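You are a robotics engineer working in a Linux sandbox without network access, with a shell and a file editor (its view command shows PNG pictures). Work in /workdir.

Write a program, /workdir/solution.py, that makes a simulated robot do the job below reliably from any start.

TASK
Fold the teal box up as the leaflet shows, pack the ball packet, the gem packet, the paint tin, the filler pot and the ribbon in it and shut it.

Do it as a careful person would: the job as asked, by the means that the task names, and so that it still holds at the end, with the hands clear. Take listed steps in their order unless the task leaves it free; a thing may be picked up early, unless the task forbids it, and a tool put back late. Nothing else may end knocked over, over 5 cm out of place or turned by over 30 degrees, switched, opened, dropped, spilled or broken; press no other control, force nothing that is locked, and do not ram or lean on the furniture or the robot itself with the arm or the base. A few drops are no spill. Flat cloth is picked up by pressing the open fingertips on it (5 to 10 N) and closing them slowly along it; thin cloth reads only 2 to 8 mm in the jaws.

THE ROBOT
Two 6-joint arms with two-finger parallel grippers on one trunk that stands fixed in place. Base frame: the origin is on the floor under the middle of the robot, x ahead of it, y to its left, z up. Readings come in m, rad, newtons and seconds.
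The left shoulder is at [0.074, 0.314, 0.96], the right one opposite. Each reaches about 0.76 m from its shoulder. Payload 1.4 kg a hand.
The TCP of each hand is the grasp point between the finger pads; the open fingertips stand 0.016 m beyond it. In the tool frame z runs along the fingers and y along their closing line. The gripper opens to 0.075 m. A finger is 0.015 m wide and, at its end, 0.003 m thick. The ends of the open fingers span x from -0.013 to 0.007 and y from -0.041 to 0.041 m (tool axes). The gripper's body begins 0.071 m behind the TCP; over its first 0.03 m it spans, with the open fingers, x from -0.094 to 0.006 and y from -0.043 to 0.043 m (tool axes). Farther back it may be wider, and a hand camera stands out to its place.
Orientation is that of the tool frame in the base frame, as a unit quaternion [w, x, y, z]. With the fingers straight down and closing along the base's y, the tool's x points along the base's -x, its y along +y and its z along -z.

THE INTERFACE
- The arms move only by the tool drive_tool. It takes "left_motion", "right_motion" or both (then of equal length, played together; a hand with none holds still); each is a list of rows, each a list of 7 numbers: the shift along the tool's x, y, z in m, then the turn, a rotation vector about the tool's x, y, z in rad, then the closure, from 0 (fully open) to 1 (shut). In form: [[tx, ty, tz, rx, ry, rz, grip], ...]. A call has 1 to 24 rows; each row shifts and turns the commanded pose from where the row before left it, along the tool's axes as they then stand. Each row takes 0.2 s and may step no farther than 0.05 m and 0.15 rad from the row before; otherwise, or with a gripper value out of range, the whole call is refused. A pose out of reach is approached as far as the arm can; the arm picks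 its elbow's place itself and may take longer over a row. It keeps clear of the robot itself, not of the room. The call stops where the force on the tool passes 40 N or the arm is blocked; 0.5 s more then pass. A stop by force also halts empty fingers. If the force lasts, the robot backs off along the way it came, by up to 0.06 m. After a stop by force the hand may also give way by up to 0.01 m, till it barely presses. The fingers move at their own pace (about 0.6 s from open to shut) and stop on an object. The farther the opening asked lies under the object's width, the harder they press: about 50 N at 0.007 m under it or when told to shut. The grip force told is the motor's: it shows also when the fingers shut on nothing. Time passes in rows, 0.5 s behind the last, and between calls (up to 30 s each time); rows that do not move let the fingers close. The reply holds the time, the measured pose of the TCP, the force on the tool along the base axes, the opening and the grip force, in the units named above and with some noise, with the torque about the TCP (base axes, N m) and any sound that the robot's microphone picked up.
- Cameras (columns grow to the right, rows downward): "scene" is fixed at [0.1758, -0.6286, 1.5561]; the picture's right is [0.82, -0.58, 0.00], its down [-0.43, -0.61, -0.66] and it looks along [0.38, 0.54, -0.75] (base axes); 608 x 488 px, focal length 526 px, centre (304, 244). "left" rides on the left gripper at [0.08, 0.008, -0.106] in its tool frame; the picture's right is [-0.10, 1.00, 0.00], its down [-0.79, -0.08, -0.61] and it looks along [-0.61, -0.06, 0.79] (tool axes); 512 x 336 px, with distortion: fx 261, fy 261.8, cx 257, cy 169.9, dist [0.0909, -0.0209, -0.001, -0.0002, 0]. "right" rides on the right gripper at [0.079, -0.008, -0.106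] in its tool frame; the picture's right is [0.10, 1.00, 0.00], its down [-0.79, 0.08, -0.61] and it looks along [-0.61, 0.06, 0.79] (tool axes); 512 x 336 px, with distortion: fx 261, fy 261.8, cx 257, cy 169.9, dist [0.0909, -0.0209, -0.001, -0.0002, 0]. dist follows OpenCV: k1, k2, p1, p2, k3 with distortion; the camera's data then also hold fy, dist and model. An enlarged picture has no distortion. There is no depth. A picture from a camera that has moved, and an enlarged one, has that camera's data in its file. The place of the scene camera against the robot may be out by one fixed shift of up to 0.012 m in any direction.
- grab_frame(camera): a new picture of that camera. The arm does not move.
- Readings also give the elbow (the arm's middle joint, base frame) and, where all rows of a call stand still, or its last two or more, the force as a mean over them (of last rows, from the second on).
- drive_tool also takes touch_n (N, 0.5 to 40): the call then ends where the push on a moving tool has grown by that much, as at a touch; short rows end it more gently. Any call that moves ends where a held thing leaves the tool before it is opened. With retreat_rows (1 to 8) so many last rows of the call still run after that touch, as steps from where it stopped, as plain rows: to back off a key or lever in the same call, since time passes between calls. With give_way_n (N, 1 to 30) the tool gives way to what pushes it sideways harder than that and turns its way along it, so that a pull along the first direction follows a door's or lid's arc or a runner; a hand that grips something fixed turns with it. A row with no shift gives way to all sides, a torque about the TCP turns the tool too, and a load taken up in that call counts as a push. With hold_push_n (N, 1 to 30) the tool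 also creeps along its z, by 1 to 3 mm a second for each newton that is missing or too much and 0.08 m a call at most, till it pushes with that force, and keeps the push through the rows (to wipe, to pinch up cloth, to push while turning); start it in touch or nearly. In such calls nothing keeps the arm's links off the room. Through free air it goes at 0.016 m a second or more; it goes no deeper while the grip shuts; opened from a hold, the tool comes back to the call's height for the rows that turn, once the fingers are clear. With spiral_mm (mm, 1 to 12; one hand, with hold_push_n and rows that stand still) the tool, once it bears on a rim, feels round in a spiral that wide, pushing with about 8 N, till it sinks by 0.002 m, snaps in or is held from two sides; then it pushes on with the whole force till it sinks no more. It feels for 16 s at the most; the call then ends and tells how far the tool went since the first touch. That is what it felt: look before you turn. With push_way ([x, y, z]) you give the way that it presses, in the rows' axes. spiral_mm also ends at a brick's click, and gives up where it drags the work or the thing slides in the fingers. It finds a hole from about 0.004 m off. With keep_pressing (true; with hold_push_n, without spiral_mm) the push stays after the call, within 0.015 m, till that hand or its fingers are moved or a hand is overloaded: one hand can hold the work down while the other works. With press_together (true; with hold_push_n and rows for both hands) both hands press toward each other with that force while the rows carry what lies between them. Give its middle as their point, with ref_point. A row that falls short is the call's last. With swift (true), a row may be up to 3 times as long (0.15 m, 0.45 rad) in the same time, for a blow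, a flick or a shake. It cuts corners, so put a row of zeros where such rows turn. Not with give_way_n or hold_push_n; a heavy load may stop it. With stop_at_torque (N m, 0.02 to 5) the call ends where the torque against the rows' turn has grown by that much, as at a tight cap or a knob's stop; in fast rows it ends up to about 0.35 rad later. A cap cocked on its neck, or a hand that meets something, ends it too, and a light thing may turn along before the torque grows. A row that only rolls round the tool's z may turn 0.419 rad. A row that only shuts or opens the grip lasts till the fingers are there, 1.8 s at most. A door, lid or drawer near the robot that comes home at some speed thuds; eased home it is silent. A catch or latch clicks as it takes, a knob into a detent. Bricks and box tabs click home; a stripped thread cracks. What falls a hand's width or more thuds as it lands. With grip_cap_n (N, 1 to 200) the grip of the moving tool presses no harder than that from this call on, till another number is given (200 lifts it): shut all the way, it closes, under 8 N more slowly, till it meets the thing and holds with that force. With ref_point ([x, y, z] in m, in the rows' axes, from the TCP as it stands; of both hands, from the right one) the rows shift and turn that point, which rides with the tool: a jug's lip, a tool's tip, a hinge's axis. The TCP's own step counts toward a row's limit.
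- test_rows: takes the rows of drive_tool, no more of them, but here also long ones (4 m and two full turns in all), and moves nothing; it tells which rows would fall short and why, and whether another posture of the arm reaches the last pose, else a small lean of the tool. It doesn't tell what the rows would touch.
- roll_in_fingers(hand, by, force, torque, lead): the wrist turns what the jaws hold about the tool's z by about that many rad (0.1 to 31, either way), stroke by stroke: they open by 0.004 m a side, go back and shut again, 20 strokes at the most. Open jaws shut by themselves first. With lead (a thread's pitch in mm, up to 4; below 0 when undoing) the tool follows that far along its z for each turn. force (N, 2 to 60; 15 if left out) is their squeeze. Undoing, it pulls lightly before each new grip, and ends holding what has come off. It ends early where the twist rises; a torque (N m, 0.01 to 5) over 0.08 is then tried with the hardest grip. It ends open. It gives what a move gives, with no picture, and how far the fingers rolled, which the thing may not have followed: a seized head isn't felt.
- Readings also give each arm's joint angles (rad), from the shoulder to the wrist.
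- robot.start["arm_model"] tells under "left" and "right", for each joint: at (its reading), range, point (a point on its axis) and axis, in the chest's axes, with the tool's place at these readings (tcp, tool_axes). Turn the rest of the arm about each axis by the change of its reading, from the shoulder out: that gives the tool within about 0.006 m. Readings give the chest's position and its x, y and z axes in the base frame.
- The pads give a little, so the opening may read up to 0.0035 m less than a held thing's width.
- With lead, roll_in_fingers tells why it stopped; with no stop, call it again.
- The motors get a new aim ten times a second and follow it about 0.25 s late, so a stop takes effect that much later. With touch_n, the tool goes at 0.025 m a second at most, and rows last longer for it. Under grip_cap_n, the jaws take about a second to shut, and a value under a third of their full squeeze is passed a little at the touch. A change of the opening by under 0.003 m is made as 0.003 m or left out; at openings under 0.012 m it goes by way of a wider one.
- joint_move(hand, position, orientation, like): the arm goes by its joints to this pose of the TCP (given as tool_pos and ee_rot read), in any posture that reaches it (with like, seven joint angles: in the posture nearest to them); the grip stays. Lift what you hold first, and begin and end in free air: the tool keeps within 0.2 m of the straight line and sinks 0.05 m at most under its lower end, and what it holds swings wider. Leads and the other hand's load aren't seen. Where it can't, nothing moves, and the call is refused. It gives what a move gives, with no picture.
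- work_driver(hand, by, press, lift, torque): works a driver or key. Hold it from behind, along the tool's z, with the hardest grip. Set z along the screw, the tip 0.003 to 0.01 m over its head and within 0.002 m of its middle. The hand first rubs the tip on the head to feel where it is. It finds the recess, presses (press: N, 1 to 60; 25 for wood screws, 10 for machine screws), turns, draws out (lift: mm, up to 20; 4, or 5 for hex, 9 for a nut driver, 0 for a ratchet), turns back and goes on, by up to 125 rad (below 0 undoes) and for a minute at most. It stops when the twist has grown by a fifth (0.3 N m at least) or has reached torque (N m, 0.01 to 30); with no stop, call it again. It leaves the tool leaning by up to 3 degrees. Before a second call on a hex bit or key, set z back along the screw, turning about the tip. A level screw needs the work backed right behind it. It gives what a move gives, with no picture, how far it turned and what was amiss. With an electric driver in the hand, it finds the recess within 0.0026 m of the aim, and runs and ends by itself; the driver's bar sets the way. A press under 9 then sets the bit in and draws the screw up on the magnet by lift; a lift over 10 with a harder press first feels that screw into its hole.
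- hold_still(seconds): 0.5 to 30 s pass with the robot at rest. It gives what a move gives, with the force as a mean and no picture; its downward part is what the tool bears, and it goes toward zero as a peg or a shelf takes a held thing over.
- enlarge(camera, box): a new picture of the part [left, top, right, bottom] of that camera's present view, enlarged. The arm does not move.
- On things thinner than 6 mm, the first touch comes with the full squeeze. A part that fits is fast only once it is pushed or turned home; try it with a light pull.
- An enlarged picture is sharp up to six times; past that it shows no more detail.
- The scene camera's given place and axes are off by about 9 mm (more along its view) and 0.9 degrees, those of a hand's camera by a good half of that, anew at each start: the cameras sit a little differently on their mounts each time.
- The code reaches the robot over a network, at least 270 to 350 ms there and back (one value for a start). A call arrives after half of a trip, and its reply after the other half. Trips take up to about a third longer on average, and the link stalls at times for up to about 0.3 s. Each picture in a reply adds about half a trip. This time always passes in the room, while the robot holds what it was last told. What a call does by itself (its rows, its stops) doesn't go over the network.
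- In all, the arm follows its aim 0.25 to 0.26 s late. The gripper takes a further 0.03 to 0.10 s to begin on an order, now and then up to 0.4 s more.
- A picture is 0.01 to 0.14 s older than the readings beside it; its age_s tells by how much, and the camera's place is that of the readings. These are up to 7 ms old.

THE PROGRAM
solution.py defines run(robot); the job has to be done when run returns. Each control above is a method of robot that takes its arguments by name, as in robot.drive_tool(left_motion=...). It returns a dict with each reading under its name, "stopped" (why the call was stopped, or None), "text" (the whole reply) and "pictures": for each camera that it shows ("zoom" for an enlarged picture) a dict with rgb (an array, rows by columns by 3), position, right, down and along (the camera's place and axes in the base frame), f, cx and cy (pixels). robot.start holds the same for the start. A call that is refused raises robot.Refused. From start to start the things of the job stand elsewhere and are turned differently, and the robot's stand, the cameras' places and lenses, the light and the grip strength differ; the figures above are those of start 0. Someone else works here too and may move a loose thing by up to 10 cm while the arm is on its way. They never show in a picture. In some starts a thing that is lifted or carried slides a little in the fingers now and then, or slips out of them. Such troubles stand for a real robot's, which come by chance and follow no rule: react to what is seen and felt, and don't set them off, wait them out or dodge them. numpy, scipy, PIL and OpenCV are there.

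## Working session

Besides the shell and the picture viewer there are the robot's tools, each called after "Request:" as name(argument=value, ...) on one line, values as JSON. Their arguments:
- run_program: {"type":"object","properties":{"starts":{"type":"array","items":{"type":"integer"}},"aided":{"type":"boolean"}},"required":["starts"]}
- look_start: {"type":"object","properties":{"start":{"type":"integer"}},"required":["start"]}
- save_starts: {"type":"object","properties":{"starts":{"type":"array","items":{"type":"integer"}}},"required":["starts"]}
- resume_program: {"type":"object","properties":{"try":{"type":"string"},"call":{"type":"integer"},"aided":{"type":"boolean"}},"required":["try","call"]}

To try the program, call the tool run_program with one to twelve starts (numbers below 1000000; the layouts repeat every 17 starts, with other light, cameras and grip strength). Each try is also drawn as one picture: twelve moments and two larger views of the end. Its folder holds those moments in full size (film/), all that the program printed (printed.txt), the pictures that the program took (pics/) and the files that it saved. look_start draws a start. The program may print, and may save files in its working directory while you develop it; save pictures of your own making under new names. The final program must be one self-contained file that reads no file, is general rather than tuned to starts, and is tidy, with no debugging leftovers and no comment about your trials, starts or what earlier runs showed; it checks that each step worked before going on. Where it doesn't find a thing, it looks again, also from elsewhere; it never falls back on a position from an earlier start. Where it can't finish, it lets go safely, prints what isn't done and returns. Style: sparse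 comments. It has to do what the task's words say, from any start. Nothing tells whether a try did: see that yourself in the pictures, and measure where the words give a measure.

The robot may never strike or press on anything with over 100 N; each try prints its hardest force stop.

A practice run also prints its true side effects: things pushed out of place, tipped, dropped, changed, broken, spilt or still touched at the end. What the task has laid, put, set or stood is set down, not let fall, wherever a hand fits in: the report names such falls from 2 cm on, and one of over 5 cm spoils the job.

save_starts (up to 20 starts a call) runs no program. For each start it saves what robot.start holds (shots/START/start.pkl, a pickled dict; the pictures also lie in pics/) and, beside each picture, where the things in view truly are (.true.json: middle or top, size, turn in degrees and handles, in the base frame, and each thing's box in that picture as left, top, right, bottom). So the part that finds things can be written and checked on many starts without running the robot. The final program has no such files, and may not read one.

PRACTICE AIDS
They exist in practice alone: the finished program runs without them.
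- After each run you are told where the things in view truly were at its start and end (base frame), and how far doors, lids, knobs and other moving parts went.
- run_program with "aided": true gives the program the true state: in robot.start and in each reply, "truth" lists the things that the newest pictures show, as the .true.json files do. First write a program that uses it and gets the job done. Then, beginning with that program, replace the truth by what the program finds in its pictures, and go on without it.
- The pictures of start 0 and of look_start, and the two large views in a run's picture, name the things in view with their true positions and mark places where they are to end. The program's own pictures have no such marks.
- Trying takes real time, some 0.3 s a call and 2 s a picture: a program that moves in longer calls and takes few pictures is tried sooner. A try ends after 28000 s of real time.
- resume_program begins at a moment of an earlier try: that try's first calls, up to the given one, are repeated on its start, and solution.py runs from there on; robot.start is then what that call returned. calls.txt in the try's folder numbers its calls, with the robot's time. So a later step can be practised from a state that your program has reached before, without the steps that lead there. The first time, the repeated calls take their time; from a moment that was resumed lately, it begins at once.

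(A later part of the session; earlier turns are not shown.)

```bash
cd /workdir && cat src/g_build.py
```

```text
def tipped(angle):
    return about(PANELS["back"][1] - Z * CARD / 2, X * angle * RAD)


class Builder(Folder):
    """Folds the box step by step."""

    HOLD = [["near"], [-0.03], (30, 20), (-Y, Y)]

    def sides(self):
        for _ in SIDES:
            flat = [side for side in ("far", "near") if self.box.fold[side] < 68]
            if flat:
                self.crease(*self.side_site(flat), 71)
            standing = [side for side in SIDES if self.box.fold[side] > 60]
            self.bring(self.flat_spot() if "near" in standing else self.flat_spot(0.09), standing)

    def gauge_left(self):
        self.park(self.right)
        self.study(self.left, 0.002)

    def astride(self, point, tilt, width=0.0, finger=0, lean=0):
        """A hand whose jaws close along the box's y, pointing back by tilt; finger 1 is the front one, -1 the other."""
        z = rot(-X * tilt * RAD) @ [np.sin(lean * RAD), 0, -np.cos(lean * RAD)]
        return self.box.pose @ tool(z, -X, np.array(point), TIP + Y * finger * width / 2 + X * 0.0005 * lean)

    def pin(self, x):
        """The left hand pins the blank's front end to the table."""
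        def pose(height):
            return self.astride([x, 0.182, CARD + height], 41)

        self.hover(self.left, lambda: backed(pose(0.02), 0.1), 0)
        self.move(self.left, pose(0.008), settle=1)
        self.move(self.left, pose(-0.004), speed=0.03)
        self.move(self.left, pose(0), force=-12 * Z)

    def unpin(self):
        self.move(self.left, self.left.want)
        self.move(self.left, backed(raised(self.left.want, 0.02), 0.1))

    def ear(self, name, least, goal):
        """Takes an ear by its faces from above and twists it in."""
        side = PANELS[name][0]
        s, e = SIDES[side], PANELS[name][2][0]

        def pose(angle, tilt, upright=87):
            grip = tool([-s * np.cos(tilt * RAD), -e * np.sin(tilt * RAD), 0], Y * e * s, np.array([s * 0.1135, e * 0.1305, 0]))
            return self.box.folded({side: upright, name: angle}).frames[name] @ grip

        def entry(lead, tilt):
            angle = self.box.fold[name]
            return frame(pose(angle + lead, tilt)[:3, :3], pose(angle, tilt, self.box.fold[side])[:3, 3])

        def key_poses(how):
            return [backed(entry(*how), 0.06), entry(*how)] + [pose(angle, how[1]) for angle in (60, 105, goal)]

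        for _ in range(4):
            lead, tilt = self.right.easiest(list(itertools.product((0, 12, 22, 30), (0, 10, 20))), key_poses)
            self.hover(self.right, lambda: backed(entry(lead, tilt), 0.06), 0.04)
            if self.box.fold[name] > least:
                return
            self.move(self.right, entry(lead, tilt), settle=1)
            self.unsure = {side: (55, 100), name: (0, 125)}
            self.grip(self.right, 0.015)
            self.seize()
            self.turn(lambda angle: pose(angle, tilt), self.box.fold[name] + lead, goal, 88)
            self.let_go(0.026, 0.07)
            self.see(self.right)
            if self.box.fold[name] > least:
                return
        raise Trouble(f"the {name} doesn't stay in")

    def ears(self):
        self.bring(self.flat_spot())
        pinned = None
        for name, pin in (("far back ear", -0.055), ("near back ear", -0.055), ("far front ear", -0.055), ("near front ear", 0.055)):
            least, goal = (70, 138) if "front" in name else (76, 149)
            if self.box.fold[name] > least:
                continue
            if pin != pinned:
                if pinned:
                    self.aside()
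                    self.unpin()
                self.pin(pin)
                pinned = pin
            self.ear(name, least, goal)
        if pinned:
            self.unpin()

    def aside(self):
        self.go(self.right, tool([0.25, 0, -1], -X, apply(self.box.pose, [-0.03, -0.12, 0.13])))

    def front(self):
        """The right hand lifts the blank's front end for the left to get under it and push the wall up."""
        def wedge(y, z):
            return self.astride([-0.01, y, z], 52)

        for _ in range(3):
            if self.box.fold["front"] > 20:
                return
            self.bring(self.flat_spot())
            self.take_side(self.HOLD, self.box.pose @ tipped(10), lying(*self.tray_spot()))
            self.carry(tipped(10))
            self.go(self.left, wedge(0.23, 0.11), 0)
            self.move(self.left, wedge(0.215, 0.024), settle=1)
            self.move(self.left, wedge(0.168, 0.022), speed=0.05)
            self.carry(np.eye(4))
            self.unsure |= {"front": (0, 75)}
            arc = [(25, 0.078), (35, 0.07), (50, 0.06), (65, 0.048), (80, 0.042), (86, 0.04)]
            self.move(self.left, [wedge(0.09 + r * np.cos(a * RAD), r * np.sin(a * RAD)) for a, r in arc], speed=0.06, settle=1)
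            self.wait(6)
            self.move(self.left, [wedge(0.125, 0.045), wedge(0.19, 0.06), wedge(0.22, 0.13)], speed=0.08)
            self.see(self.left)
        raise Trouble("the front wall doesn't stay up")

    def on_inner(self, front, top, inner, lever, tilt, width=0, lean=0):
        """The left hand's rear fingertip on the outer face of the inner wall, lever mm from its crease."""
        panel = Box(np.eye(4), {"front": front, "top": top, "inner": inner}).frames["inner"]
        return self.astride(apply(panel, [-0.01, 0.1465 + lever / 1000, -CARD / 2]), tilt, width / 1000, -1, lean)

    def fold_top(self):
        """Pushes close to the narrow top strip, as farther out the inner wall's crease would give instead."""
        hand, start = self.left, self.box.fold["front"]
        self.unsure |= {"front": (20, 95), "top": (0, 95), "inner": (0, 125)}
        behind = frame(None, [0, 0.008, -0.01]) @ self.on_inner(start, 0, 0, 30, 52)
        self.go(hand, frame(None, [0, 0.04, 0.06]) @ behind, 0)
        self.move(hand, [frame(None, [0, 0.04, 0.005]) @ behind, behind], speed=0.08, settle=1)
        self.move(hand, [self.on_inner(max(start, a), 2, 2, r, 52) for a, r in ((35, 22), (50, 16), (65, 12), (85, 10))],
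                  speed=0.05, settle=1)
        self.move(self.right, self.right.want, force=4 * Y - 15 * Z)
        pose = self.on_inner(90, 5, 2, 10, 60)
        self.move(hand, pose, force=-4 * Y)
        touch, top = apply(hand.pose, TIP)[1] - apply(pose, TIP)[1] - self.right.pose[1, 3], 5
        for press in (8, 11, 14, 16, 18, 18, 20, 20, 22, 24):
            shift = Y * (touch + self.right.pose[1, 3])
            pose = frame(None, shift) @ self.on_inner(90, top + 10, 5, 9, np.clip(85 - top, 30, 60))
            self.move(hand, pose, force=press * rot(X * (top - 5) * RAD) @ -Y, speed=0.04)
            _, y, z = apply(inv(self.box.pose), apply(hand.pose, TIP) - Y * (touch + self.right.pose[1, 3]))
            top = np.arctan2(0.0875 - y, z - 0.055) / RAD
            say('top',round(top),y*1e3,z*1e3,touch+self.right.pose[1,3])
            if top > 72:
                break
        self.wait(5)
        self.move(hand, self.on_inner(88, 60, 2, 10, 30))
        self.move(self.right, self.right.want)

    def roll_over(self):
        """The left hand folds the inner wall down and clamps it to the front wall."""
        hand = self.left

        def clamp(height, width, tilt=0):
            return self.astride([-0.01, 0.088, height], tilt, width, 1, lean)

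        for lean in (0, 8, 14, 20):
            if min(hand.ease(clamp(0.09, 0.075)), hand.ease(clamp(0.008, 0.034), -7 * Z)) > 0.07:
                break
        self.fold_top()
        for *way, width, press in ((86, 52, 2, 25, 28, 30, 0), (86, 52, 2, 45, 25, 56, 0), (89, 70, 5, 46, 22, 56, 1),
                                   (89, 88, 10, 46, 18, 56, 3), (89, 88, 25, 45, 15, 50, 7), (89, 88, 40, 44, 10, 44, 7)):
            self.move(hand, self.on_inner(*way, width, lean), width / 1000, -press * Z, speed=0.04)
        self.move(hand, clamp(0.02, 0.04, 5), 0.04, -7 * Z, speed=0.03)
        self.move(hand, clamp(0.008, 0.034), 0.034, -4 * Z, speed=0.03, settle=2)
        for width in (0.026, 0.02, 0.014, 0.009, 0.005):
            self.move(hand, [clamp(0.008, width)] * 2, width, speed=0.03)
        self.wait(3)
        self.move(hand, clamp(0.011, 0.009), 0.04)
        self.move(hand, [clamp(0.011, 0.055), clamp(0.1, 0.055)], OPENING)

    def press_home(self):
        """Presses on the wall's top till the tabs click into their slots."""
        for x, press in ((0, 18), (0.02, 28)):
            if not self.locked:
                self.steady(x, press)
                self.unsteady()
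        if not self.locked:
            raise Trouble("the tabs don't click")

    def tray(self):
        if self.held is None:
            self.take_side(self.HOLD, lying(*self.tray_spot()))
        self.park(self.left)
        self.slide(self.tray_spot())
        if self.box.fold["inner"] < 80:
            self.roll_over()
            self.box = self.box.folded({"front": 89, "top": 76, "inner": 103, "far": 89, "near": 89,
                                        "far front ear": 90, "near front ear": 90})
            self.unsure = {}
        self.press_home()
        self.box = self.box.folded({"top": 81, "inner": 98})
        self.let_go()
        self.park(self.left)

    def back(self):
        """Tips the tray over its back edge, so that the table folds the back wall."""
        for _ in range(3):
            if self.box.fold["back"] > 15:
                return
            tilts = [tipped(angle) for angle in np.linspace(0, 88, 13)]
            self.take_side([["near"], (0, -0.03), (-22, -12, -32), (-Y, Y)], *(self.box.pose @ T for T in tilts[::3]))
            self.unsure = {"back": (0, 45)}
            self.carry(*tilts, speed=0.1)
            self.carry(*tilts[::-1], speed=0.1)
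            self.let_go()
            self.see(self.right)
        raise Trouble("the back wall doesn't stay up")

    def steady(self, x=-0.045, press=10):
        """The left hand holds the tray down with the front wall's top edge in the gap between its fingers."""
        def pose(y, z):
            return self.astride([x, y, z], 60, 0.012, 1)

        self.go(self.left, pose(0.115, 0.09), 0.012)
        self.move(self.left, pose(0.1, 0.053), settle=2)
        self.move(self.left, pose(0.087, 0.053), speed=0.03, settle=1)
        self.move(self.left, pose(0.087, 0.042), speed=0.03)
        self.move(self.left, pose(0.087, 0.044), force=-press * Z)

    def unsteady(self):
        self.move(self.left, self.left.want)
        self.move(self.left, raised(backed(self.left.want, 0.03), 0.02))

    def wings(self):
        self.bring(self.tray_spot(0.082))
        self.aside()
        self.steady()
        for wing in ("far wing", "near wing"):
            if self.box.fold[wing] < 84:
                self.crease(wing, (-0.235, -Y, 157), 84)
        if self.box.fold["flap"] < 55:
            self.crease("flap", (-0.015, -X, 110), 55)
        self.unsteady()
        self.park(self.right)
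```

```bash
cd /workdir && cat src/b_box.py src/d_arm.py
```

```text
TABLE = 0.740
CARD = 0.0028


def mirrored(points):
    return [(-x, y) for x, y in points[::-1]]


def build_panels():
    """name: (parent, hinge point, hinge axis, outline) in the flat blank; x to the far side, y to the front."""
    def whole(half):
        return half + mirrored(half)

    ear = [(84.8, 83.5), (133, 83.5), (133, 122.5), (123.2, 142.3), (84.8, 142.3)]
    wing = [(76.5, -295), (122.7, -276.2), (122.7, -193.5), (114, -176.3), (104.3, -162), (95.4, -152.1),
            (86, -146.3), (76.5, -145)]
    table = {
        "base": (None, (0, 0), X, whole([(81.5, -86.5), (81.5, 86.5)])),
        "front": ("base", (0, 86.5), X, whole([(83, 86.5), (83, 139.7)])),
        "top": ("front", (0, 139.7), X, whole([(78.8, 139.7), (78.5, 146.5)])),
        "inner": ("top", (0, 146.5), X, whole([(78.5, 146.5), (75.5, 196.5)])),
        "back": ("base", (0, -86.5), -X, whole([(81.7, -139.7), (81.7, -86.5)])),
        "lid": ("back", (0, -139.7), -X, whole([(78.2, -302.4), (78.2, -139.7)])),
        "flap": ("lid", (0, -302.4), -X, whole([(60.7, -345.3), (72.5, -302.4)])),
    }
    for side, s in SIDES.items():
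        flip = list if s > 0 else mirrored
        table[side] = ("base", (81.5 * s, 0), -s * Y, flip([(81.5, -83.5), (134.8, -83.5), (134.8, 83.5), (81.5, 83.5)]))
        table[side + " front ear"] = (side, (0, 83.5), X, flip(ear))
        table[side + " back ear"] = (side, (0, -83.5), -X, flip([(x, -y) for x, y in ear[::-1]]))
        table[side + " wing"] = ("lid", (76.5 * s, 0), -s * Y, flip(wing))
        table[side + " tab"] = ("inner", (0, 196.5), X, flip([(27, 196.5), (63, 196.5), (60, 199.5), (30, 199.5)]))
    return {name: (parent, np.r_[hinge, 0] / 1000, axis, np.array(outline) / 1000)
            for name, (parent, hinge, axis, outline) in table.items()}


def lineage(name):
    return [name] + lineage(PANELS[name][0]) if name else []


def walls(outline):
    """Outward normals and offsets of a convex outline's edges."""
    d = np.roll(outline, -1, 0) - outline
    normal = np.c_[d[:, 1], -d[:, 0]] / np.linalg.norm(d, axis=1)[:, None]
    return normal, (normal * outline).sum(1)


def beyond(outline, points):
    normal, offset = walls(outline)
    return (points[..., :2] @ normal.T - offset).max(-1)


def build_rim(step=0.005):
    """Each panel as a slab of planes (flagged where they show teal), and points along the edges of its faces."""
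    slabs, rows = [], []
    for i, (name, (parent, _, _, outline)) in enumerate(PANELS.items()):
        kin = [PANELS[n][3] for n in NAMES if n == parent or PANELS[n][0] == name]
        planes = [(0, 0, 1, CARD / 2, 1), (0, 0, -1, CARD / 2, 1)]
        for a, b, normal, offset in zip(outline, np.roll(outline, -1, 0), *walls(outline)):
            length = np.linalg.norm(b - a)
            count = max(1, int(length / step))
            points = a + np.outer((np.arange(count) + 0.5) / count, b - a)
            joined = np.min([beyond(k, points + 0.001 * normal) for k in kin], 0) < 0
            planes.append((*normal, 0, offset, joined.mean() > 0.6))
            rows += [(i, *p, z, *(b - a) / length, 0) for p in points for z in (CARD / 2, -CARD / 2) if length > 0.008]
        slabs.append(np.array(planes, float))
    rows = np.array(rows)
    return slabs, rows[:, 0].astype(int), rows[:, 1:4], rows[:, 4:7]


SIDES = {"near": -1, "far": 1}
PANELS = build_panels()
NAMES = list(PANELS)
CREASES = [n for n in NAMES[1:] if not n.endswith("tab")]
SWINGS = np.array([[crease in lineage(name) for crease in CREASES] for name in NAMES])
SLABS, RIM_PANEL, RIM_AT, RIM_WAY = build_rim()


def lying(x, y, yaw):
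    return frame(rot(Z * yaw), [x, y, TABLE + CARD / 2])


class Box:
    """Where the base lies and how far each crease is folded (degrees)."""

    def __init__(self, pose, fold=None):
        self.pose = pose
        self.fold = dict.fromkeys(NAMES[1:], 0.0) | (fold or {})
        self.frames = {"base": pose}
        for name in NAMES[1:]:
            parent, hinge, axis, _ = PANELS[name]
            self.frames[name] = self.frames[parent] @ about(hinge, axis * self.fold[name] * RAD)

    @property
    def spot(self):
        return self.pose[0, 3], self.pose[1, 3], np.arctan2(self.pose[1, 0], self.pose[0, 0])

    def folded(self, fold):
        return Box(self.pose, self.fold | fold)

    def moved(self, pose):
        return Box(pose, self.fold)

    def hit(self, eye, rays):
        """How far along each ray the card is met, and whether it shows teal there."""
        depth, teal = np.full(len(rays), np.inf), np.zeros(len(rays), bool)
        for name, planes in zip(NAMES, SLABS):
            back = inv(self.frames[name])
            slope = rays @ (planes[:, :3] @ back[:3, :3]).T + 1e-12
            t = (planes[:, 3] - planes[:, :3] @ apply(back, eye)) / slope
            entries = np.where(slope < 0, t, -np.inf)
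            enter = entries.max(1)
            met = (enter < np.where(slope > 0, t, np.inf).min(1)) & (enter > 0) & (enter < depth)
            depth[met], teal[met] = enter[met], planes[entries[met].argmax(1), 4] > 0
        return depth, teal


OPENING = 0.075
TIP = np.array([-0.003, 0, 0.016])
NO_FORCE = np.zeros(3)


class Trouble(Exception):
    pass


def tool(z, cam, point, at=TIP):
    """The pose with the fingers along z, the camera towards cam and the tool's point at on this point."""
    R = aim(z, cam)
    return frame(R, point - R @ at)


def raised(pose, height):
    return frame(None, Z * height) @ pose


def backed(pose, distance):
    return pose @ frame(None, -Z * distance)


class Hand:
    """One arm: what it was told, where it is meant to be, and how its readings differ from the truth."""

    # joint offsets, base shift, camera shift and turn, give of the big and the small joints under weight
    PRIOR = np.r_[0, -0.03, np.zeros(13), 0.1 * RAD, 0.7 * RAD]
    SPREAD = np.r_[0.02, 0.04, 0.04, 0.08, 0.04, 0.03, [0.015] * 3, 0.004, 0.004, 0.007, [0.007] * 3, 0.04 * RAD, 0.3 * RAD]
    SOFTNESS = 1 / np.repeat([80, 10], 3)
    FLEX = np.repeat([0.06, 0.42], 3) * RAD
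    # balls that stand for the hand
    BALLS = np.array([(0, 0, 0, 24), (-12, 0, -35, 17), (-50, 0, -50, 17), (-12, 35, -85, 15), (-12, -35, -85, 15),
                      (-75, 35, -85, 15), (-75, -35, -85, 15), (-44, 0, -125, 32), (80, 0, -106, 15)]) / 1000

    def __init__(self, start, name):
        self.name = name
        self.chain = Chain(start, name)
        self.mount = inv(read_pose(start, name)) @ View(start["pictures"][name]).read
        self.errors = self.PRIOR.copy()
        self.width, self.at = OPENING, TIP
        self.note(start)
        self.yield_to_stop()
        self.adrift = False

    def note(self, reply):
        self.read = read_pose(reply, self.name)
        self.opening = reply[self.name + "_gripper_width"]

    def yield_to_stop(self):
        self.told, self.force, self.trim, self.adrift = self.read, NO_FORCE, np.zeros(6), True
        self.want = self.true(self.chain.solve(self.read)[0])

    def bend(self, q, errors):
        return errors[:6] - np.repeat(errors[15:], 3) * self.chain.weights(q)

    def true(self, q, errors=None):
        errors = self.errors if errors is None else errors
        return frame(None, errors[6:9]) @ self.chain.forward(q + self.bend(q, errors))

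    def joints(self, pose):
        """What the motors read when the hand truly has this pose."""
        q = self.chain.solve(frame(None, -self.errors[6:9]) @ pose)[0]
        return q - self.bend(q - self.bend(q, self.errors), self.errors)

    def camera(self, view, errors=None):
        errors = self.errors if errors is None else errors
        q = self.chain.solve(view.read @ inv(self.mount))[0]
        return self.true(q, errors) @ self.mount @ frame(rot(errors[12:15]), errors[9:12])

    def order(self, pose, force=NO_FORCE, at=TIP):
        """The joint angles to command so that the soft arm has this pose and pushes with this force."""
        q = self.joints(pose)
        if not force.any():
            return q
        lead = self.chain.torques(q, at, force) * (self.SOFTNESS + self.FLEX)
        shift, turn = gap(self.chain.forward(q), self.chain.forward(q + lead))
        return q + lead / max(1, shift / 0.085, turn / 0.28)

    @property
    def pose(self):
        q = self.chain.solve(self.read)[0]
        return self.true(q - self.FLEX * self.chain.torques(q, self.at, self.force))

    def ease(self, pose, force=NO_FORCE, at=TIP):
        """How far this pose keeps from the joints' ends, the trunk's plate and the other arm; below 0 it can't be had."""
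        return min(self.room(self.order(pose, f, at)) for f in ((force, NO_FORCE) if force.any() else (force,)))

    def balls(self, pose):
        elbow, knuckle, wrist = self.chain.solve(pose)[1]
        centres = np.vstack([apply(pose, self.BALLS[:, :3]), wrist, knuckle, (elbow + 3 * knuckle) / 4])
        return np.c_[centres, np.r_[self.BALLS[:, 3], 0.05, 0.04, 0.05]]

    def room(self, q):
        balls = self.balls(self.chain.forward(q))
        plate = np.hypot(np.maximum(balls[:, 0] - 0.175, 0), np.maximum(np.abs(balls[:, 2] - 0.858) - 0.038, 0))
        other = (np.linalg.norm(balls[:, None, :3] - self.others[:, :3], axis=2) - self.others[:, 3]).min(1)
        room = (np.minimum(plate, other) - balls[:, 3]).min()
        return min((q - self.chain.range[:, 0]).min(), (self.chain.range[:, 1] - q).min(), 3 * room)

    def easiest(self, options, poses, enough=0.07):
        """The first option whose poses are all had with ease, else the one that comes nearest to that."""
        best, most = None, -np.inf
        for option in options:
            ease = min(self.ease(*p) if isinstance(p, tuple) else self.ease(p) for p in poses(option))
            if ease > most:
                best, most = option, ease
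            if ease > enough:
                break
        return best

    def calibrate(self, sightings, spot, leeway):
        """Fits the errors to views of the box at rest; gives the box's spot and each view's misfit in m."""
        seen = [(view, inv(view.pose) @ fit.box.pose, fit.covariance[:6, :6]) for view, fit in sightings]
        seen = [(view, T, np.linalg.inv(np.linalg.cholesky(4 * C + np.diag(np.repeat([0.0005, 0.002], 3) ** 2))))
                for view, T, C in seen]
        prior, spread = np.r_[self.PRIOR, spot], np.r_[self.SPREAD, leeway, leeway, 5 * leeway]

        def misses(p):
            box = lying(*p[-3:])
            poses = [self.camera(view, p[:-3]) @ T for view, T, _ in seen]
            return [np.r_[T[:3, 3] - box[:3, 3], rotvec(T[:3, :3] @ box[:3, :3].T)] for T in poses]

        def residuals(p):
            return np.concatenate([W @ miss for miss, (_, _, W) in zip(misses(p), seen)] + [(p - prior) / spread])

        p = least_squares(residuals, np.r_[self.errors, spot], loss="soft_l1", f_scale=2, x_scale=spread, ftol=1e-3).x
        self.errors = p[:-3]
        self.want = self.true(self.chain.solve(self.told)[0])
        return p[-3:], np.linalg.norm(np.array(misses(p))[:, :3], axis=1)


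class Rig:
    """Moves the hands by true poses."""

    def __init__(self, robot):
        self.robot = robot
        self.left, self.right = self.hands = [Hand(robot.start, name) for name in ("left", "right")]
        self.clicks = 0
        self.note(robot.start)

    def note(self, reply):
        for hand in self.hands:
            hand.note(reply)
        for hand, other in (self.hands, self.hands[::-1]):
            hand.others = other.balls(other.read)
        self.clicks += sum(line.count("click") for line in reply.get("text", "").split("\n") if line.startswith("heard"))
        return reply

    def wait(self, seconds):
        self.note(self.robot.hold_still(seconds=seconds))

    def view(self, hand):
        view = View(self.robot.grab_frame(camera=hand.name)["pictures"][hand.name])
        view.pose = hand.camera(view)
        return view

    def play(self, hand, steps, cap=200):
        """Drives through joint angles and openings. A card's edge that slips off a finger is no reason to stop."""
        for _ in range(50):
            rows, reached, told = [], [], hand.told
            for index, (q, width) in enumerate(steps):
                pose = hand.chain.forward(np.clip(q, *(hand.chain.range + [0.005, -0.005]).T))
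                shift, turn = gap(told, pose)
                count = int(max(shift / 0.048, turn / 0.145)) + 1
                for way in [blend(told, pose, (i + 1) / count) for i in range(count)]:
                    step, told = inv(told) @ way, way
                    rows.append([*step[:3, 3].tolist(), *rotvec(step[:3, :3]).tolist(),
                                 float(np.clip(1 - width / OPENING, 0, 1))])
                    reached.append((index, way))
            reply = self.note(self.robot.drive_tool(**{hand.name + "_motion": rows[:24]}, grip_cap_n=cap))
            stop = reply["stopped"] or ("out of reach" in reply["text"] and "the arm can't reach the pose")
            if stop and "left the tool" in stop:
                for each in self.hands:
                    each.told, each.adrift = each.read, True
                for other in self.hands:
                    if other is not hand and other.force.any():
                        self.move(other, other.want, force=other.force, at=other.at)
                steps = steps[reached[int(re.search(r"row (\d+)", stop)[1]) - 1][0]:]
            elif stop:
                for each in self.hands if reply["stopped"] else [hand]:
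                    each.yield_to_stop()
                raise Trouble(stop)
            elif len(rows) > 24:
                hand.told, steps = reached[23][1], steps[reached[24][0]:]
            else:
                hand.told = told
                return
        raise Trouble("the arm keeps being stopped")

    def move(self, hand, poses, width=None, force=NO_FORCE, at=TIP, speed=0.15, turn=0.7, settle=0, cap=200):
        """Goes straight from pose to pose; settle is how often the arm's lag is then made up for."""
        poses = poses if isinstance(poses, list) else [poses]
        widths = width if isinstance(width, list) else [hand.width if width is None else width] * len(poses)
        steps = []
        for pose, hand.width in zip(poses, widths):
            shift, angle = gap(hand.want, pose)
            count = int(max(5 * shift / speed, 5 * angle / turn, np.linalg.norm(force - hand.force) / 4)) + 1
            for s in np.arange(1, count + 1) / count:
                q = hand.order(blend(hand.want, pose, s), (1 - s) * hand.force + s * force, at)
                steps.append((q + hand.trim, hand.width))
            hand.want, hand.force, hand.at = pose, force, at
        self.play(hand, steps, cap)
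        for _ in range(settle):
            if np.linalg.norm(apply(hand.pose, at) - apply(hand.want, at)) < 0.001:
                break
            lag = hand.joints(hand.want) - hand.joints(hand.pose)
            hand.trim = np.clip(hand.trim + 0.8 * lag, -0.03, 0.03)
            self.play(hand, [(hand.order(hand.want, force, at) + hand.trim, hand.width)], cap)

    def grip(self, hand, width, cap=200):
        self.move(hand, hand.want, width, hand.force, hand.at, cap=cap)

    def travel(self, hand, pose, width=None, over=0.0):
        """Goes by the joints through free air, with the fingertips at least at the height over on a long way."""
        way = [hand.want, pose]
        shift, turn = gap(*way)
        if shift > 0.05 or turn > 0.5:
            way[1:1] = [raised(T, max(0, over - apply(T, TIP)[2])) for T in way]
        if hand.adrift:
            self.anchor(hand)
        low, high = (hand.chain.range + [0.01, -0.01]).T
        way = [np.clip(hand.joints(T), low, high) for T in way]
        hand.width = hand.width if width is None else width
        steps = []
        for a, b in zip(way, way[1:]):
            count = int(np.abs(b - a) @ [0.5, 0.5, 0.4, 0.25, 0.2, 0.05] / 0.06 + np.abs(b - a).max() / 0.16) + 1
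            steps += [(q, hand.width) for q in np.linspace(a, b, count + 1)[1:]]
        hand.want, hand.force, hand.trim = hand.true(way[-1]), NO_FORCE, np.zeros(6)
        self.play(hand, steps)

    def anchor(self, hand):
        """After a stop the commanded pose is known only roughly; a move by the joints sets it anew."""
        pose = hand.read
        x, y, z, w = Rotation.from_matrix(pose[:3, :3]).as_quat().tolist()
        try:
            self.note(self.robot.joint_move(hand=hand.name, position=pose[:3, 3].tolist(), orientation=[w, x, y, z]))
        except self.robot.Refused:
            return
        hand.told, hand.adrift = pose, False
```

```bash
cd /workdir && cat src/e_watch.py src/f_fold.py src/i_run.py
```

```text
class Ground:
    """Where the table is free, by the votes of several views."""

    CELL = 0.005
    XS, YS = np.arange(0.15, 0.75, CELL), np.arange(-0.7, 0.4, CELL)

    def __init__(self, views):
        points = np.stack(np.broadcast_arrays(self.XS[:, None], self.YS, TABLE), -1)
        red, _, blue = np.moveaxis([view.rgb for view in views], -1, 0)
        warmth = (red - blue).clip(0) / np.sqrt(red + 10)
        flat = (warmth > 0.55 * np.percentile(warmth, 96)) | (np.array([view.teal for view in views]) > 0.15)
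        past_fingers = cv2.erode(np.float32(np.sum(flat, 0) > 1), np.ones((7, 7)))
        seen = free = 0
        for view, mask in zip(views, flat):
            uv = view.project(points)
            steep = (view.eye[2] - TABLE) / np.linalg.norm(points - view.eye, axis=-1)
            vote = steep ** 8 * view.holds(uv) * sample(past_fingers, uv)
            seen, free = seen + vote, free + vote * sample(np.float32(mask), uv)
        self.blocked = cv2.medianBlur(np.float32(free < 0.55 * seen), 3)
        off_table = self.blocked[:, (self.YS > -0.45) & (self.YS < -0.08)].mean(1) > 0.25
        self.edge = self.XS[off_table & (self.XS < 0.42)].max(initial=0.15) + self.CELL / 2
        self.blocked[self.XS < self.edge + 0.015] = 0

    def spot(self, ideal, support, parts):
        """The spot nearest to the ideal one that is support behind the table's edge and has these rectangles free."""
        def cost(spot):
            x, y = self.XS - spot[0], self.YS - spot[1]
            hits = sum(self.blocked[(x > x0) & (x < x1)][:, (y > y0) & (y < y1)].sum() for x0, x1, y0, y1 in parts)
            overhang = max(0, self.edge + support - spot[0])
            return 0.01 * hits + 30 * overhang + np.hypot(2 * (spot[0] - ideal[0]), spot[1] - ideal[1])

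        shifts = itertools.product(np.arange(-0.04, 0.061, self.CELL), np.arange(-0.2, 0.001, self.CELL))
        return (*min((np.add(ideal, shift) for shift in shifts), key=cost), 0.0)


class Watch(Rig):
    """Keeps track of the box."""

    PARKS = {"left": (0.29, 0.48, 0.96), "right": (0.29, -0.48, 0.96)}
    # fingertips (x; y from the box's middle; height), the camera's side, and where the fingers point
    STUDIES = {
        "right": [(0.34, -0.02, 0.19, 180, 0.1, 0), (0.40, 0.03, 0.16, 250, 0, 0.2), (0.33, 0.08, 0.15, 215, 0.2, 0.4),
                  (0.45, 0.04, 0.13, 170, 0.45, 0), (0.40, 0.04, 0.11, 125, 0, -0.1), (0.38, -0.12, 0.17, 95, 0.1, -0.2),
                  (0.32, -0.13, 0.11, 150, -0.2, -0.2), (0.44, -0.18, 0.12, 190, 0.3, -0.3),
                  (0.36, -0.22, 0.12, 230, -0.3, 0), (0.44, -0.16, 0.15, 275, 0.3, 0.1),
                  (0.35, -0.05, 0.11, 265, -0.35, 0.1), (0.32, -0.06, 0.12, 185, 0, 0.5)],
        "left": [(0.40, 0.24, 0.19, 90, 0.1, -0.35), (0.33, 0.16, 0.16, 130, 0.1, -0.1), (0.45, 0.20, 0.13, 60, 0, -0.3),
                 (0.42, 0.12, 0.12, 175, 0.3, -0.5), (0.32, 0.10, 0.13, 200, 0, -0.2), (0.34, 0.02, 0.15, 160, 0.3, -0.4),
                 (0.40, 0.06, 0.12, 100, 0.35, -0.3), (0.36, 0.24, 0.12, 105, -0.25, -0.1), (0.31, 0.17, 0.11, 170, -0.2, 0),
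                 (0.44, 0.28, 0.13, 70, -0.1, -0.6)],
    }

    def __init__(self, robot):
        super().__init__(robot)
        self.box = Box(lying(0.43, -0.25, 0))
        self.unsure = {}
        self.ground = self.scene_pose = None

    def scene(self):
        view = View(self.robot.grab_frame(camera="scene")["pictures"]["scene"])
        view.pose = view.read if self.scene_pose is None else self.scene_pose
        return view

    def clear_height(self):
        corners = [apply(T, np.c_[PANELS[n][3], np.zeros(len(PANELS[n][3]))]) for n, T in self.box.frames.items()]
        return max(TABLE + 0.085, np.vstack(corners)[:, 2].max() + 0.035)

    def go(self, hand, pose, width=None):
        self.travel(hand, pose, width, self.clear_height())

    def park(self, hand):
        self.go(hand, tool(-Z, -X, np.array(self.PARKS[hand.name])), OPENING)

    def levelled(self):
        return self.box.moved(lying(*self.box.spot))

    def look(self, hand):
        """Takes the box's state from this hand's camera, if the picture settles it."""
        fit = find_box(self.levelled(), self.view(hand), self.unsure)
        if not fit.good or not all(fit.shows(crease) for crease in self.unsure):
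            return False
        self.box, self.unsure = fit.box, {}
        return True

    def glance(self):
        """Takes the box's rough place from the scene camera."""
        play = LYING * [1, 1, 8, 1, 1, 1]
        fit = find_box(self.levelled(), self.scene(), self.unsure, play, 0.25, 0.8)
        if fit.count > 60 and fit.share > 0.5:
            self.box = self.box.moved(lying(*fit.box.spot))

    def search(self, hand):
        """Looks at the box from several sides until it is seen."""
        for _ in range(2):
            crease = next(reversed(self.unsure), "base")
            middle = apply(self.box.frames[crease], np.r_[PANELS[crease][3].mean(0), 0])
            middle = np.r_[(2 * middle[:2] + self.box.pose[:2, 3]) / 3, self.clear_height() + 0.04]
            poses = [tool(-Z - 0.15 * side, side, middle + 0.07 * side) for side in map(heading, np.arange(8) * np.pi / 4)]
            poses = [T for T in poses if hand.ease(T) > 0.03 and T[0, 3] < self.box.spot[0] + 0.08]
            for pose in sorted(poses, key=lambda T: gap(T, hand.want)[1]):
                self.go(hand, pose, 0)
                if self.look(hand):
                    return
            self.glance()
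        raise Trouble("the box can't be made out")

    def see(self, hand):
        if not self.look(hand):
            self.search(hand)

    def hover(self, hand, pose, width):
        """Goes to a pose that is a function of the box, and makes sure from there that the box is where it was."""
        for _ in range(5):
            aimed = pose()
            self.go(hand, aimed, width)
            if not self.look(hand):
                before = None if self.unsure else self.box.pose
                self.search(hand)
                if before is not None and gap(before, self.box.pose)[0] < 0.005:
                    self.go(hand, pose(), width)
                    return
            elif gap(aimed, pose())[0] < 0.015:
                return
        raise Trouble("the box doesn't stay in its place")

    def study(self, hand, leeway):
        """Learns the arm's errors from many views of the box; leeway is how well its place is known."""
        views, sightings, spot = [], [], self.box.spot
        for x, y, z, cam, *lean in self.STUDIES[hand.name]:
            pose = tool([*lean, -1], heading(cam * RAD), np.array([x, spot[1] + y, TABLE + z]))
            if hand.ease(pose) < 0.03:
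                continue
            self.go(hand, pose, OPENING)
            views.append(self.view(hand))
            fit = find_box(self.box, views[-1], None, LOOSE, reaches=(40, 30, 20, 12, 8, 5, 3, 2, 2))
            if fit.good and fit.count > 90:
                sightings.append((views[-1], fit))
                if len(sightings) in (1, 4):
                    self.box = self.box.moved(lying(*hand.calibrate(sightings, spot, leeway)[0]))
        if len(sightings) < 6:
            raise Trouble("too few views show the box")
        spot, misses = hand.calibrate(sightings, spot, leeway)
        self.box = self.box.moved(lying(*spot))
        if np.sort(misses)[-2] > 0.008:
            hand.errors = hand.PRIOR.copy()
            hand.yield_to_stop()
            raise Trouble("the views of the box disagree")
        for view in views:
            view.pose = hand.camera(view)
        return views

    def survey(self):
        self.park(self.left)
        self.glance()
        views = self.study(self.right, 0.03)
        for x, y, lean in ((0.37, 0.04, 0), (0.48, 0, 0.25), (0.47, -0.15, 0.2), (0.36, -0.3, -0.2)):
            self.go(self.right, tool([lean, 0, -1], -X, np.array([x, y, TABLE + 0.19])))
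            views.append(self.view(self.right))
        self.ground = Ground(views)
        view = self.scene()
        fit = find_box(self.box, view, None, LOOSE * [0.4, 0.4, 0.4, 0.1, 0.1, 0.1])
        if fit.good:
            self.scene_pose = self.box.pose @ inv(fit.box.pose) @ view.pose


class Pinch:
    """Jaws that stand across a crease: one finger beside it, the other at the free panel's edge.

    A flat panel is rolled up a little by its edge, a half-raised one is hoisted into the jaws and turned,
    and a standing one is pushed over while its edge slides up the pad."""

    def __init__(self, box, crease, along, cam, goal=140):
        _, hinge, self.axis, outline = PANELS[crease]
        self.box, self.cam, self.goal = box, cam, goal * RAD
        self.out = np.cross(Z, self.axis)
        self.hinge = hinge + np.abs(self.axis) * along
        self.length = (outline @ self.out[:2]).max() - hinge @ self.out
        self.start = max(0, box.fold[crease]) * RAD
        self.way = "roll" if self.start < 12 * RAD else "hoist" if self.start < 52 * RAD or goal < 120 else "slide"
        span = self.length * np.cos(self.start) + CARD / 2 * np.sin(self.start)
        self.inset = {"roll": 0.003, "hoist": 0.005, "slide": min(0.044, 0.071 - span)}[self.way]
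        self.force = box.pose[:3, :3] @ {"roll": -24 * Z - 3 * self.out, "hoist": -7 * Z, "slide": -21 * Z}[self.way]
        self.upright = -4 * RAD if self.way == "roll" else 0
        self.wide = min(OPENING, self.inset + span + 0.006)
        self.side = -np.sign(np.cross(-Z, cam) @ self.out)

    def at(self, width):
        return TIP + Y * self.side * width / 2

    def pose(self, lean, width, height=0.0, sprung=0.0):
        """sprung is the share of its own slope that the lid still has."""
        point = self.hinge - self.inset * self.out + Z * CARD / 2
        if point[1] < PANELS["back"][1][1]:
            point = apply(about(PANELS["back"][1], -X * sprung * self.box.fold["back"] * RAD), point)
        point[2] += height + 0.003 * max(0, np.sin(lean))
        return self.box.pose @ tool(np.sin(lean) * self.out - np.cos(lean) * Z, self.cam, point, self.at(width))

    def width(self, angle, lean):
        c, d, rest = CARD / 2, self.inset, angle - lean
        if rest < np.pi / 2:
            return self.length * np.cos(rest) + c * np.sin(rest) + d * np.cos(lean) - c * np.sin(lean)
        return (c + d * np.sin(angle) + c * np.cos(angle)) / np.sin(rest)

    def stroke(self, most):
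        """Leans and openings that push a standing panel over."""
        goal = min(self.goal, np.arccos(np.clip((0.004 - self.inset * np.cos(most)) / self.length, -1, 1)) + most)
        angles = np.linspace(self.start, goal, 2 + int((goal - self.start) / (3 * RAD)))
        leans = np.clip((angles - max(self.start, 60 * RAD)) / 2.2, 0, most)
        return [(lean, self.width(angle, lean)) for angle, lean in zip(angles, leans)]

    def hoisted(self, angle):
        """Pose and opening of jaws that have the panel at this angle, its edge stuck to one pad."""
        depth = min(self.length * np.sin(self.start) - CARD / 2, self.length / 2)
        a = min(angle, np.pi / 2)
        width = (depth * np.cos(a) + CARD) / np.sin(a)
        across = self.length * np.cos(a) + CARD / 2 * np.sin(a) - width / 2
        height = self.length * np.sin(max(self.start, min(a - 8 * RAD, 60 * RAD))) - depth
        point = self.hinge + across * self.out + Z * height
        return self.box.pose @ about(self.hinge, self.axis * (angle - a)) @ tool(-Z, self.cam, point), width

    def key_poses(self, lean):
        last = (self.hoisted((90 + lean) * RAD)[0] if self.way == "hoist"
                else (self.pose(lean * RAD, 0.06), self.force, self.at(0.06)))
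        return [self.pose(0, OPENING, 0.08, 1), (self.pose(0, self.wide), self.force, self.at(self.wide)), last]


class Folder(Watch):
    """Folds single panels."""

    def __init__(self, robot):
        super().__init__(robot)
        self.held = None

    def seize(self):
        self.grip(self.right, 0)
        if not 0.0003 < self.right.opening < 0.006:
            raise Trouble("the card isn't in the fingers")

    def let_go(self, width=0.03, back=0.045):
        self.grip(self.right, width)
        self.move(self.right, backed(self.right.want, back))
        self.drop_hold()

    def drop_hold(self):
        if self.held and not self.locked:
            self.unsure = {self.held[0]: (55, 100)} | self.unsure
        self.held = None

    @property
    def locked(self):
        return self.clicks >= 2

    def turn(self, pose, start, goal, rest):
        """Holds a seized panel bent for a while, and lets it back before letting go."""
        self.move(self.right, [pose(angle) for angle in np.linspace(start, goal, 16)], speed=0.08)
        self.wait(7)
        self.move(self.right, [pose(angle) for angle in np.linspace(goal, rest, 8)], speed=0.08)

    def roll(self, p, most):
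        hand, lean = self.right, p.upright
        width = p.width(p.start, lean)
        self.move(hand, [p.pose(lean, width)] * 6, width - 0.008, p.force, p.at(width), cap=8)
        width = hand.opening
        self.move(hand, [p.pose(lean, width)] * 3, width - 0.004, p.force, p.at(width))
        self.move(hand, [p.pose(most / 2, width), p.pose(most, width)], None, p.force, p.at(width), turn=0.35)
        self.wait(6)
        self.release(p, most)

    def push_over(self, p, most):
        stroke = p.stroke(most)
        for part in (stroke[i:i + 12] for i in range(0, len(stroke), 12)):
            self.move(self.right, [p.pose(*way) for way in part], [width - 0.001 for _, width in part], p.force,
                      p.at(part[-1][1]), turn=0.15)
        self.wait(7)
        self.release(p, stroke[-1][0])

    def release(self, p, lean):
        widths = list(np.linspace(self.right.opening, OPENING, 5))
        self.move(self.right, [p.pose(lean, width) for width in widths], widths, 0.6 * p.force, self.right.at)
        self.move(self.right, [p.pose(lean, OPENING, 0.003), p.pose(0, OPENING, 0.006)])

    def hoist(self, p, most):
        angles = np.arctan(1 / np.linspace(1 / np.tan(p.start), 0.05, 12))
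        for part, force in ((angles[angles < 0.7], p.force), (angles[angles >= 0.7], NO_FORCE)):
            if len(part):
                poses, widths = zip(*map(p.hoisted, part))
                self.move(self.right, list(poses), list(widths), force, speed=0.025)
        self.seize()
        self.turn(lambda angle: p.hoisted(angle * RAD)[0], 90, min(p.goal / RAD, 90 + most / RAD), 85)
        self.grip(self.right, 0.04)

    def pinch(self, p):
        hand, lean = self.right, p.upright
        most = hand.easiest(range(45 if p.way == "hoist" else 36, 20, -3), p.key_poses, 0.05) * RAD
        slopes = np.linspace(1, 0, 5) if p.box.fold["back"] > 3 else [0]
        self.move(hand, p.pose(lean, p.wide, 0.058 if p.start > 0.2 else 0.03, slopes[0]), p.wide, settle=1)
        self.move(hand, [p.pose(lean, p.wide, 0.004, s) for s in slopes], speed=0.08, settle=2)
        self.move(hand, p.pose(lean, p.wide, -0.004), speed=0.03)
        self.move(hand, p.pose(lean, p.wide), force=p.force, at=p.at(p.wide))
        {"roll": self.roll, "hoist": self.hoist, "slide": self.push_over}[p.way](p, most)
        shifts = [p.pose(0, 0, 0, s)[:3, 3] - p.pose(0, 0)[:3, 3] for s in slopes[::-1]]
        self.move(hand, [frame(None, shift) @ hand.want for shift in shifts], speed=0.08)
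        self.move(hand, [raised(hand.want, 0.03), p.pose(0, OPENING, 0.08, 1)], [hand.width, OPENING])

    def crease(self, name, site, least):
        """Bends a crease until it stays at the least angle; card springs back, so it is bent far beyond."""
        def plan():
            return Pinch(self.box, name, *site)

        for _ in range(12):
            self.hover(self.right, lambda: plan().pose(0, OPENING, 0.08, 1), OPENING)
            angle = self.box.fold[name]
            if angle >= least:
                return
            self.unsure = ({"back": (0, 36)} if "back" in lineage(name) else {}) | {name: (max(-4, angle - 15), 110)}
            self.pinch(plan())
        raise Trouble(f"the {name} panel doesn't stay up")

    def side_site(self, sides):
        options = [(side, (along, cam)) for along in (0, -0.04) for side in sides for cam in (-Y, Y)]
        return self.right.easiest(options, lambda o: Pinch(self.box, o[0], *o[1]).key_poses(33), 0.15)

    def side_grip(self, side, along, tilt, cam, angle=None):
        """The pose in the box's frame of a hand that holds a side wall by its faces."""
        s = SIDES[side]
        grip = tool([-s * np.cos(tilt * RAD), np.sin(tilt * RAD), 0], cam, np.array([s * 0.1095, along, 0]))
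        return Box(np.eye(4), {side: self.box.fold[side] if angle is None else angle}).frames[side] @ grip

    def take_side(self, grips, *poses):
        """Seizes a side wall in the easiest of these ways, given the poses that the box is to have."""
        def key_poses(how):
            grip = self.side_grip(*how, 89)
            return [backed(self.box.pose @ grip, 0.05)] + [T @ grip for T in (self.box.pose, *poses)]

        side, *how = self.right.easiest(list(itertools.product(*grips)), key_poses, 0.1)
        self.hover(self.right, lambda: backed(self.box.pose @ self.side_grip(side, *how), 0.05), 0.036)
        self.move(self.right, self.box.pose @ self.side_grip(side, *how), settle=1)
        self.seize()
        self.box = self.box.folded({side: 89})
        self.held = side, self.side_grip(side, *how)
        self.carry(np.eye(4))

    def carry(self, *tilts, speed=0.06):
        """Moves the box in the right hand through these poses, given in the frame in which it lies."""
        self.move(self.right, [self.box.pose @ T @ self.held[1] for T in tilts], speed=speed, turn=5 * speed, settle=1)

    def slide(self, spot):
        self.box = self.box.moved(lying(*spot))
        self.carry(np.eye(4))

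    def lies_at(self, spot):
        shift, turn = gap(self.box.pose, lying(*spot))
        return shift < 0.012 and turn < 4 * RAD

    def bring(self, spot, sides=tuple(SIDES)):
        """Slides the box to a spot by a side wall that stands."""
        for _ in range(4):
            if self.lies_at(spot):
                return
            self.take_side([sides, (0, -0.04), (0, 20), (-Y, Y)], lying(*spot), raised(lying(*spot), 0.05))
            self.slide(spot)
            self.let_go()
            self.see(self.right)
        raise Trouble("the box can't be brought to a free spot")

    def flat_spot(self, support=0.045):
        return self.ground.spot((0.40, -0.17), support, [(-0.14, 0.147, -0.15, 0.15), (-0.09, 0.09, 0.15, 0.22),
                                                         (-0.04, 0.02, 0.22, 0.26), (-0.13, 0.135, -0.35, -0.15)])

    def tray_spot(self, support=0.06):
        return self.ground.spot((0.39, -0.03), support, [(-0.095, 0.105, -0.15, 0.15), (-0.13, 0.135, -0.35, -0.15)])


class Job(Builder):
    def steps(self):
        return [("finding the box", self.survey),
                ("the side walls", self.sides),
                ("gauging the left arm", self.gauge_left),
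                ("the ears", self.ears),
                ("the front wall", self.front),
                ("the inner wall", self.tray),
                ("the back wall", self.back),
                ("the wings and the flap", self.wings)]

    def withdraw(self):
        """Lets go and lifts both hands clear."""
        waiting = list(self.hands)
        for hand in self.hands * 3:
            if hand in waiting:
                try:
                    if apply(hand.want, TIP)[2] < self.clear_height():
                        self.travel(hand, hand.want, min(OPENING, hand.opening + 0.02))
                    self.park(hand)
                    waiting.remove(hand)
                except Trouble as trouble:
                    print(f"The {hand.name} hand can't withdraw: {trouble}")
        self.drop_hold()

    def attempt(self, name, step):
        for _ in range(4):
            try:
                step()
                return True
            except (Trouble, self.robot.Refused) as trouble:
                print(f"Trouble with {name}: {trouble}")
                self.withdraw()
        return False


def run(robot):
    job = Job(robot)
    steps = job.steps()
    while steps and job.attempt(*steps[0]):
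        steps.pop(0)
    job.withdraw()
    print("Not done: " + ", ".join(name for name, _ in steps) if steps else "The box is folded, packed and shut.")
```

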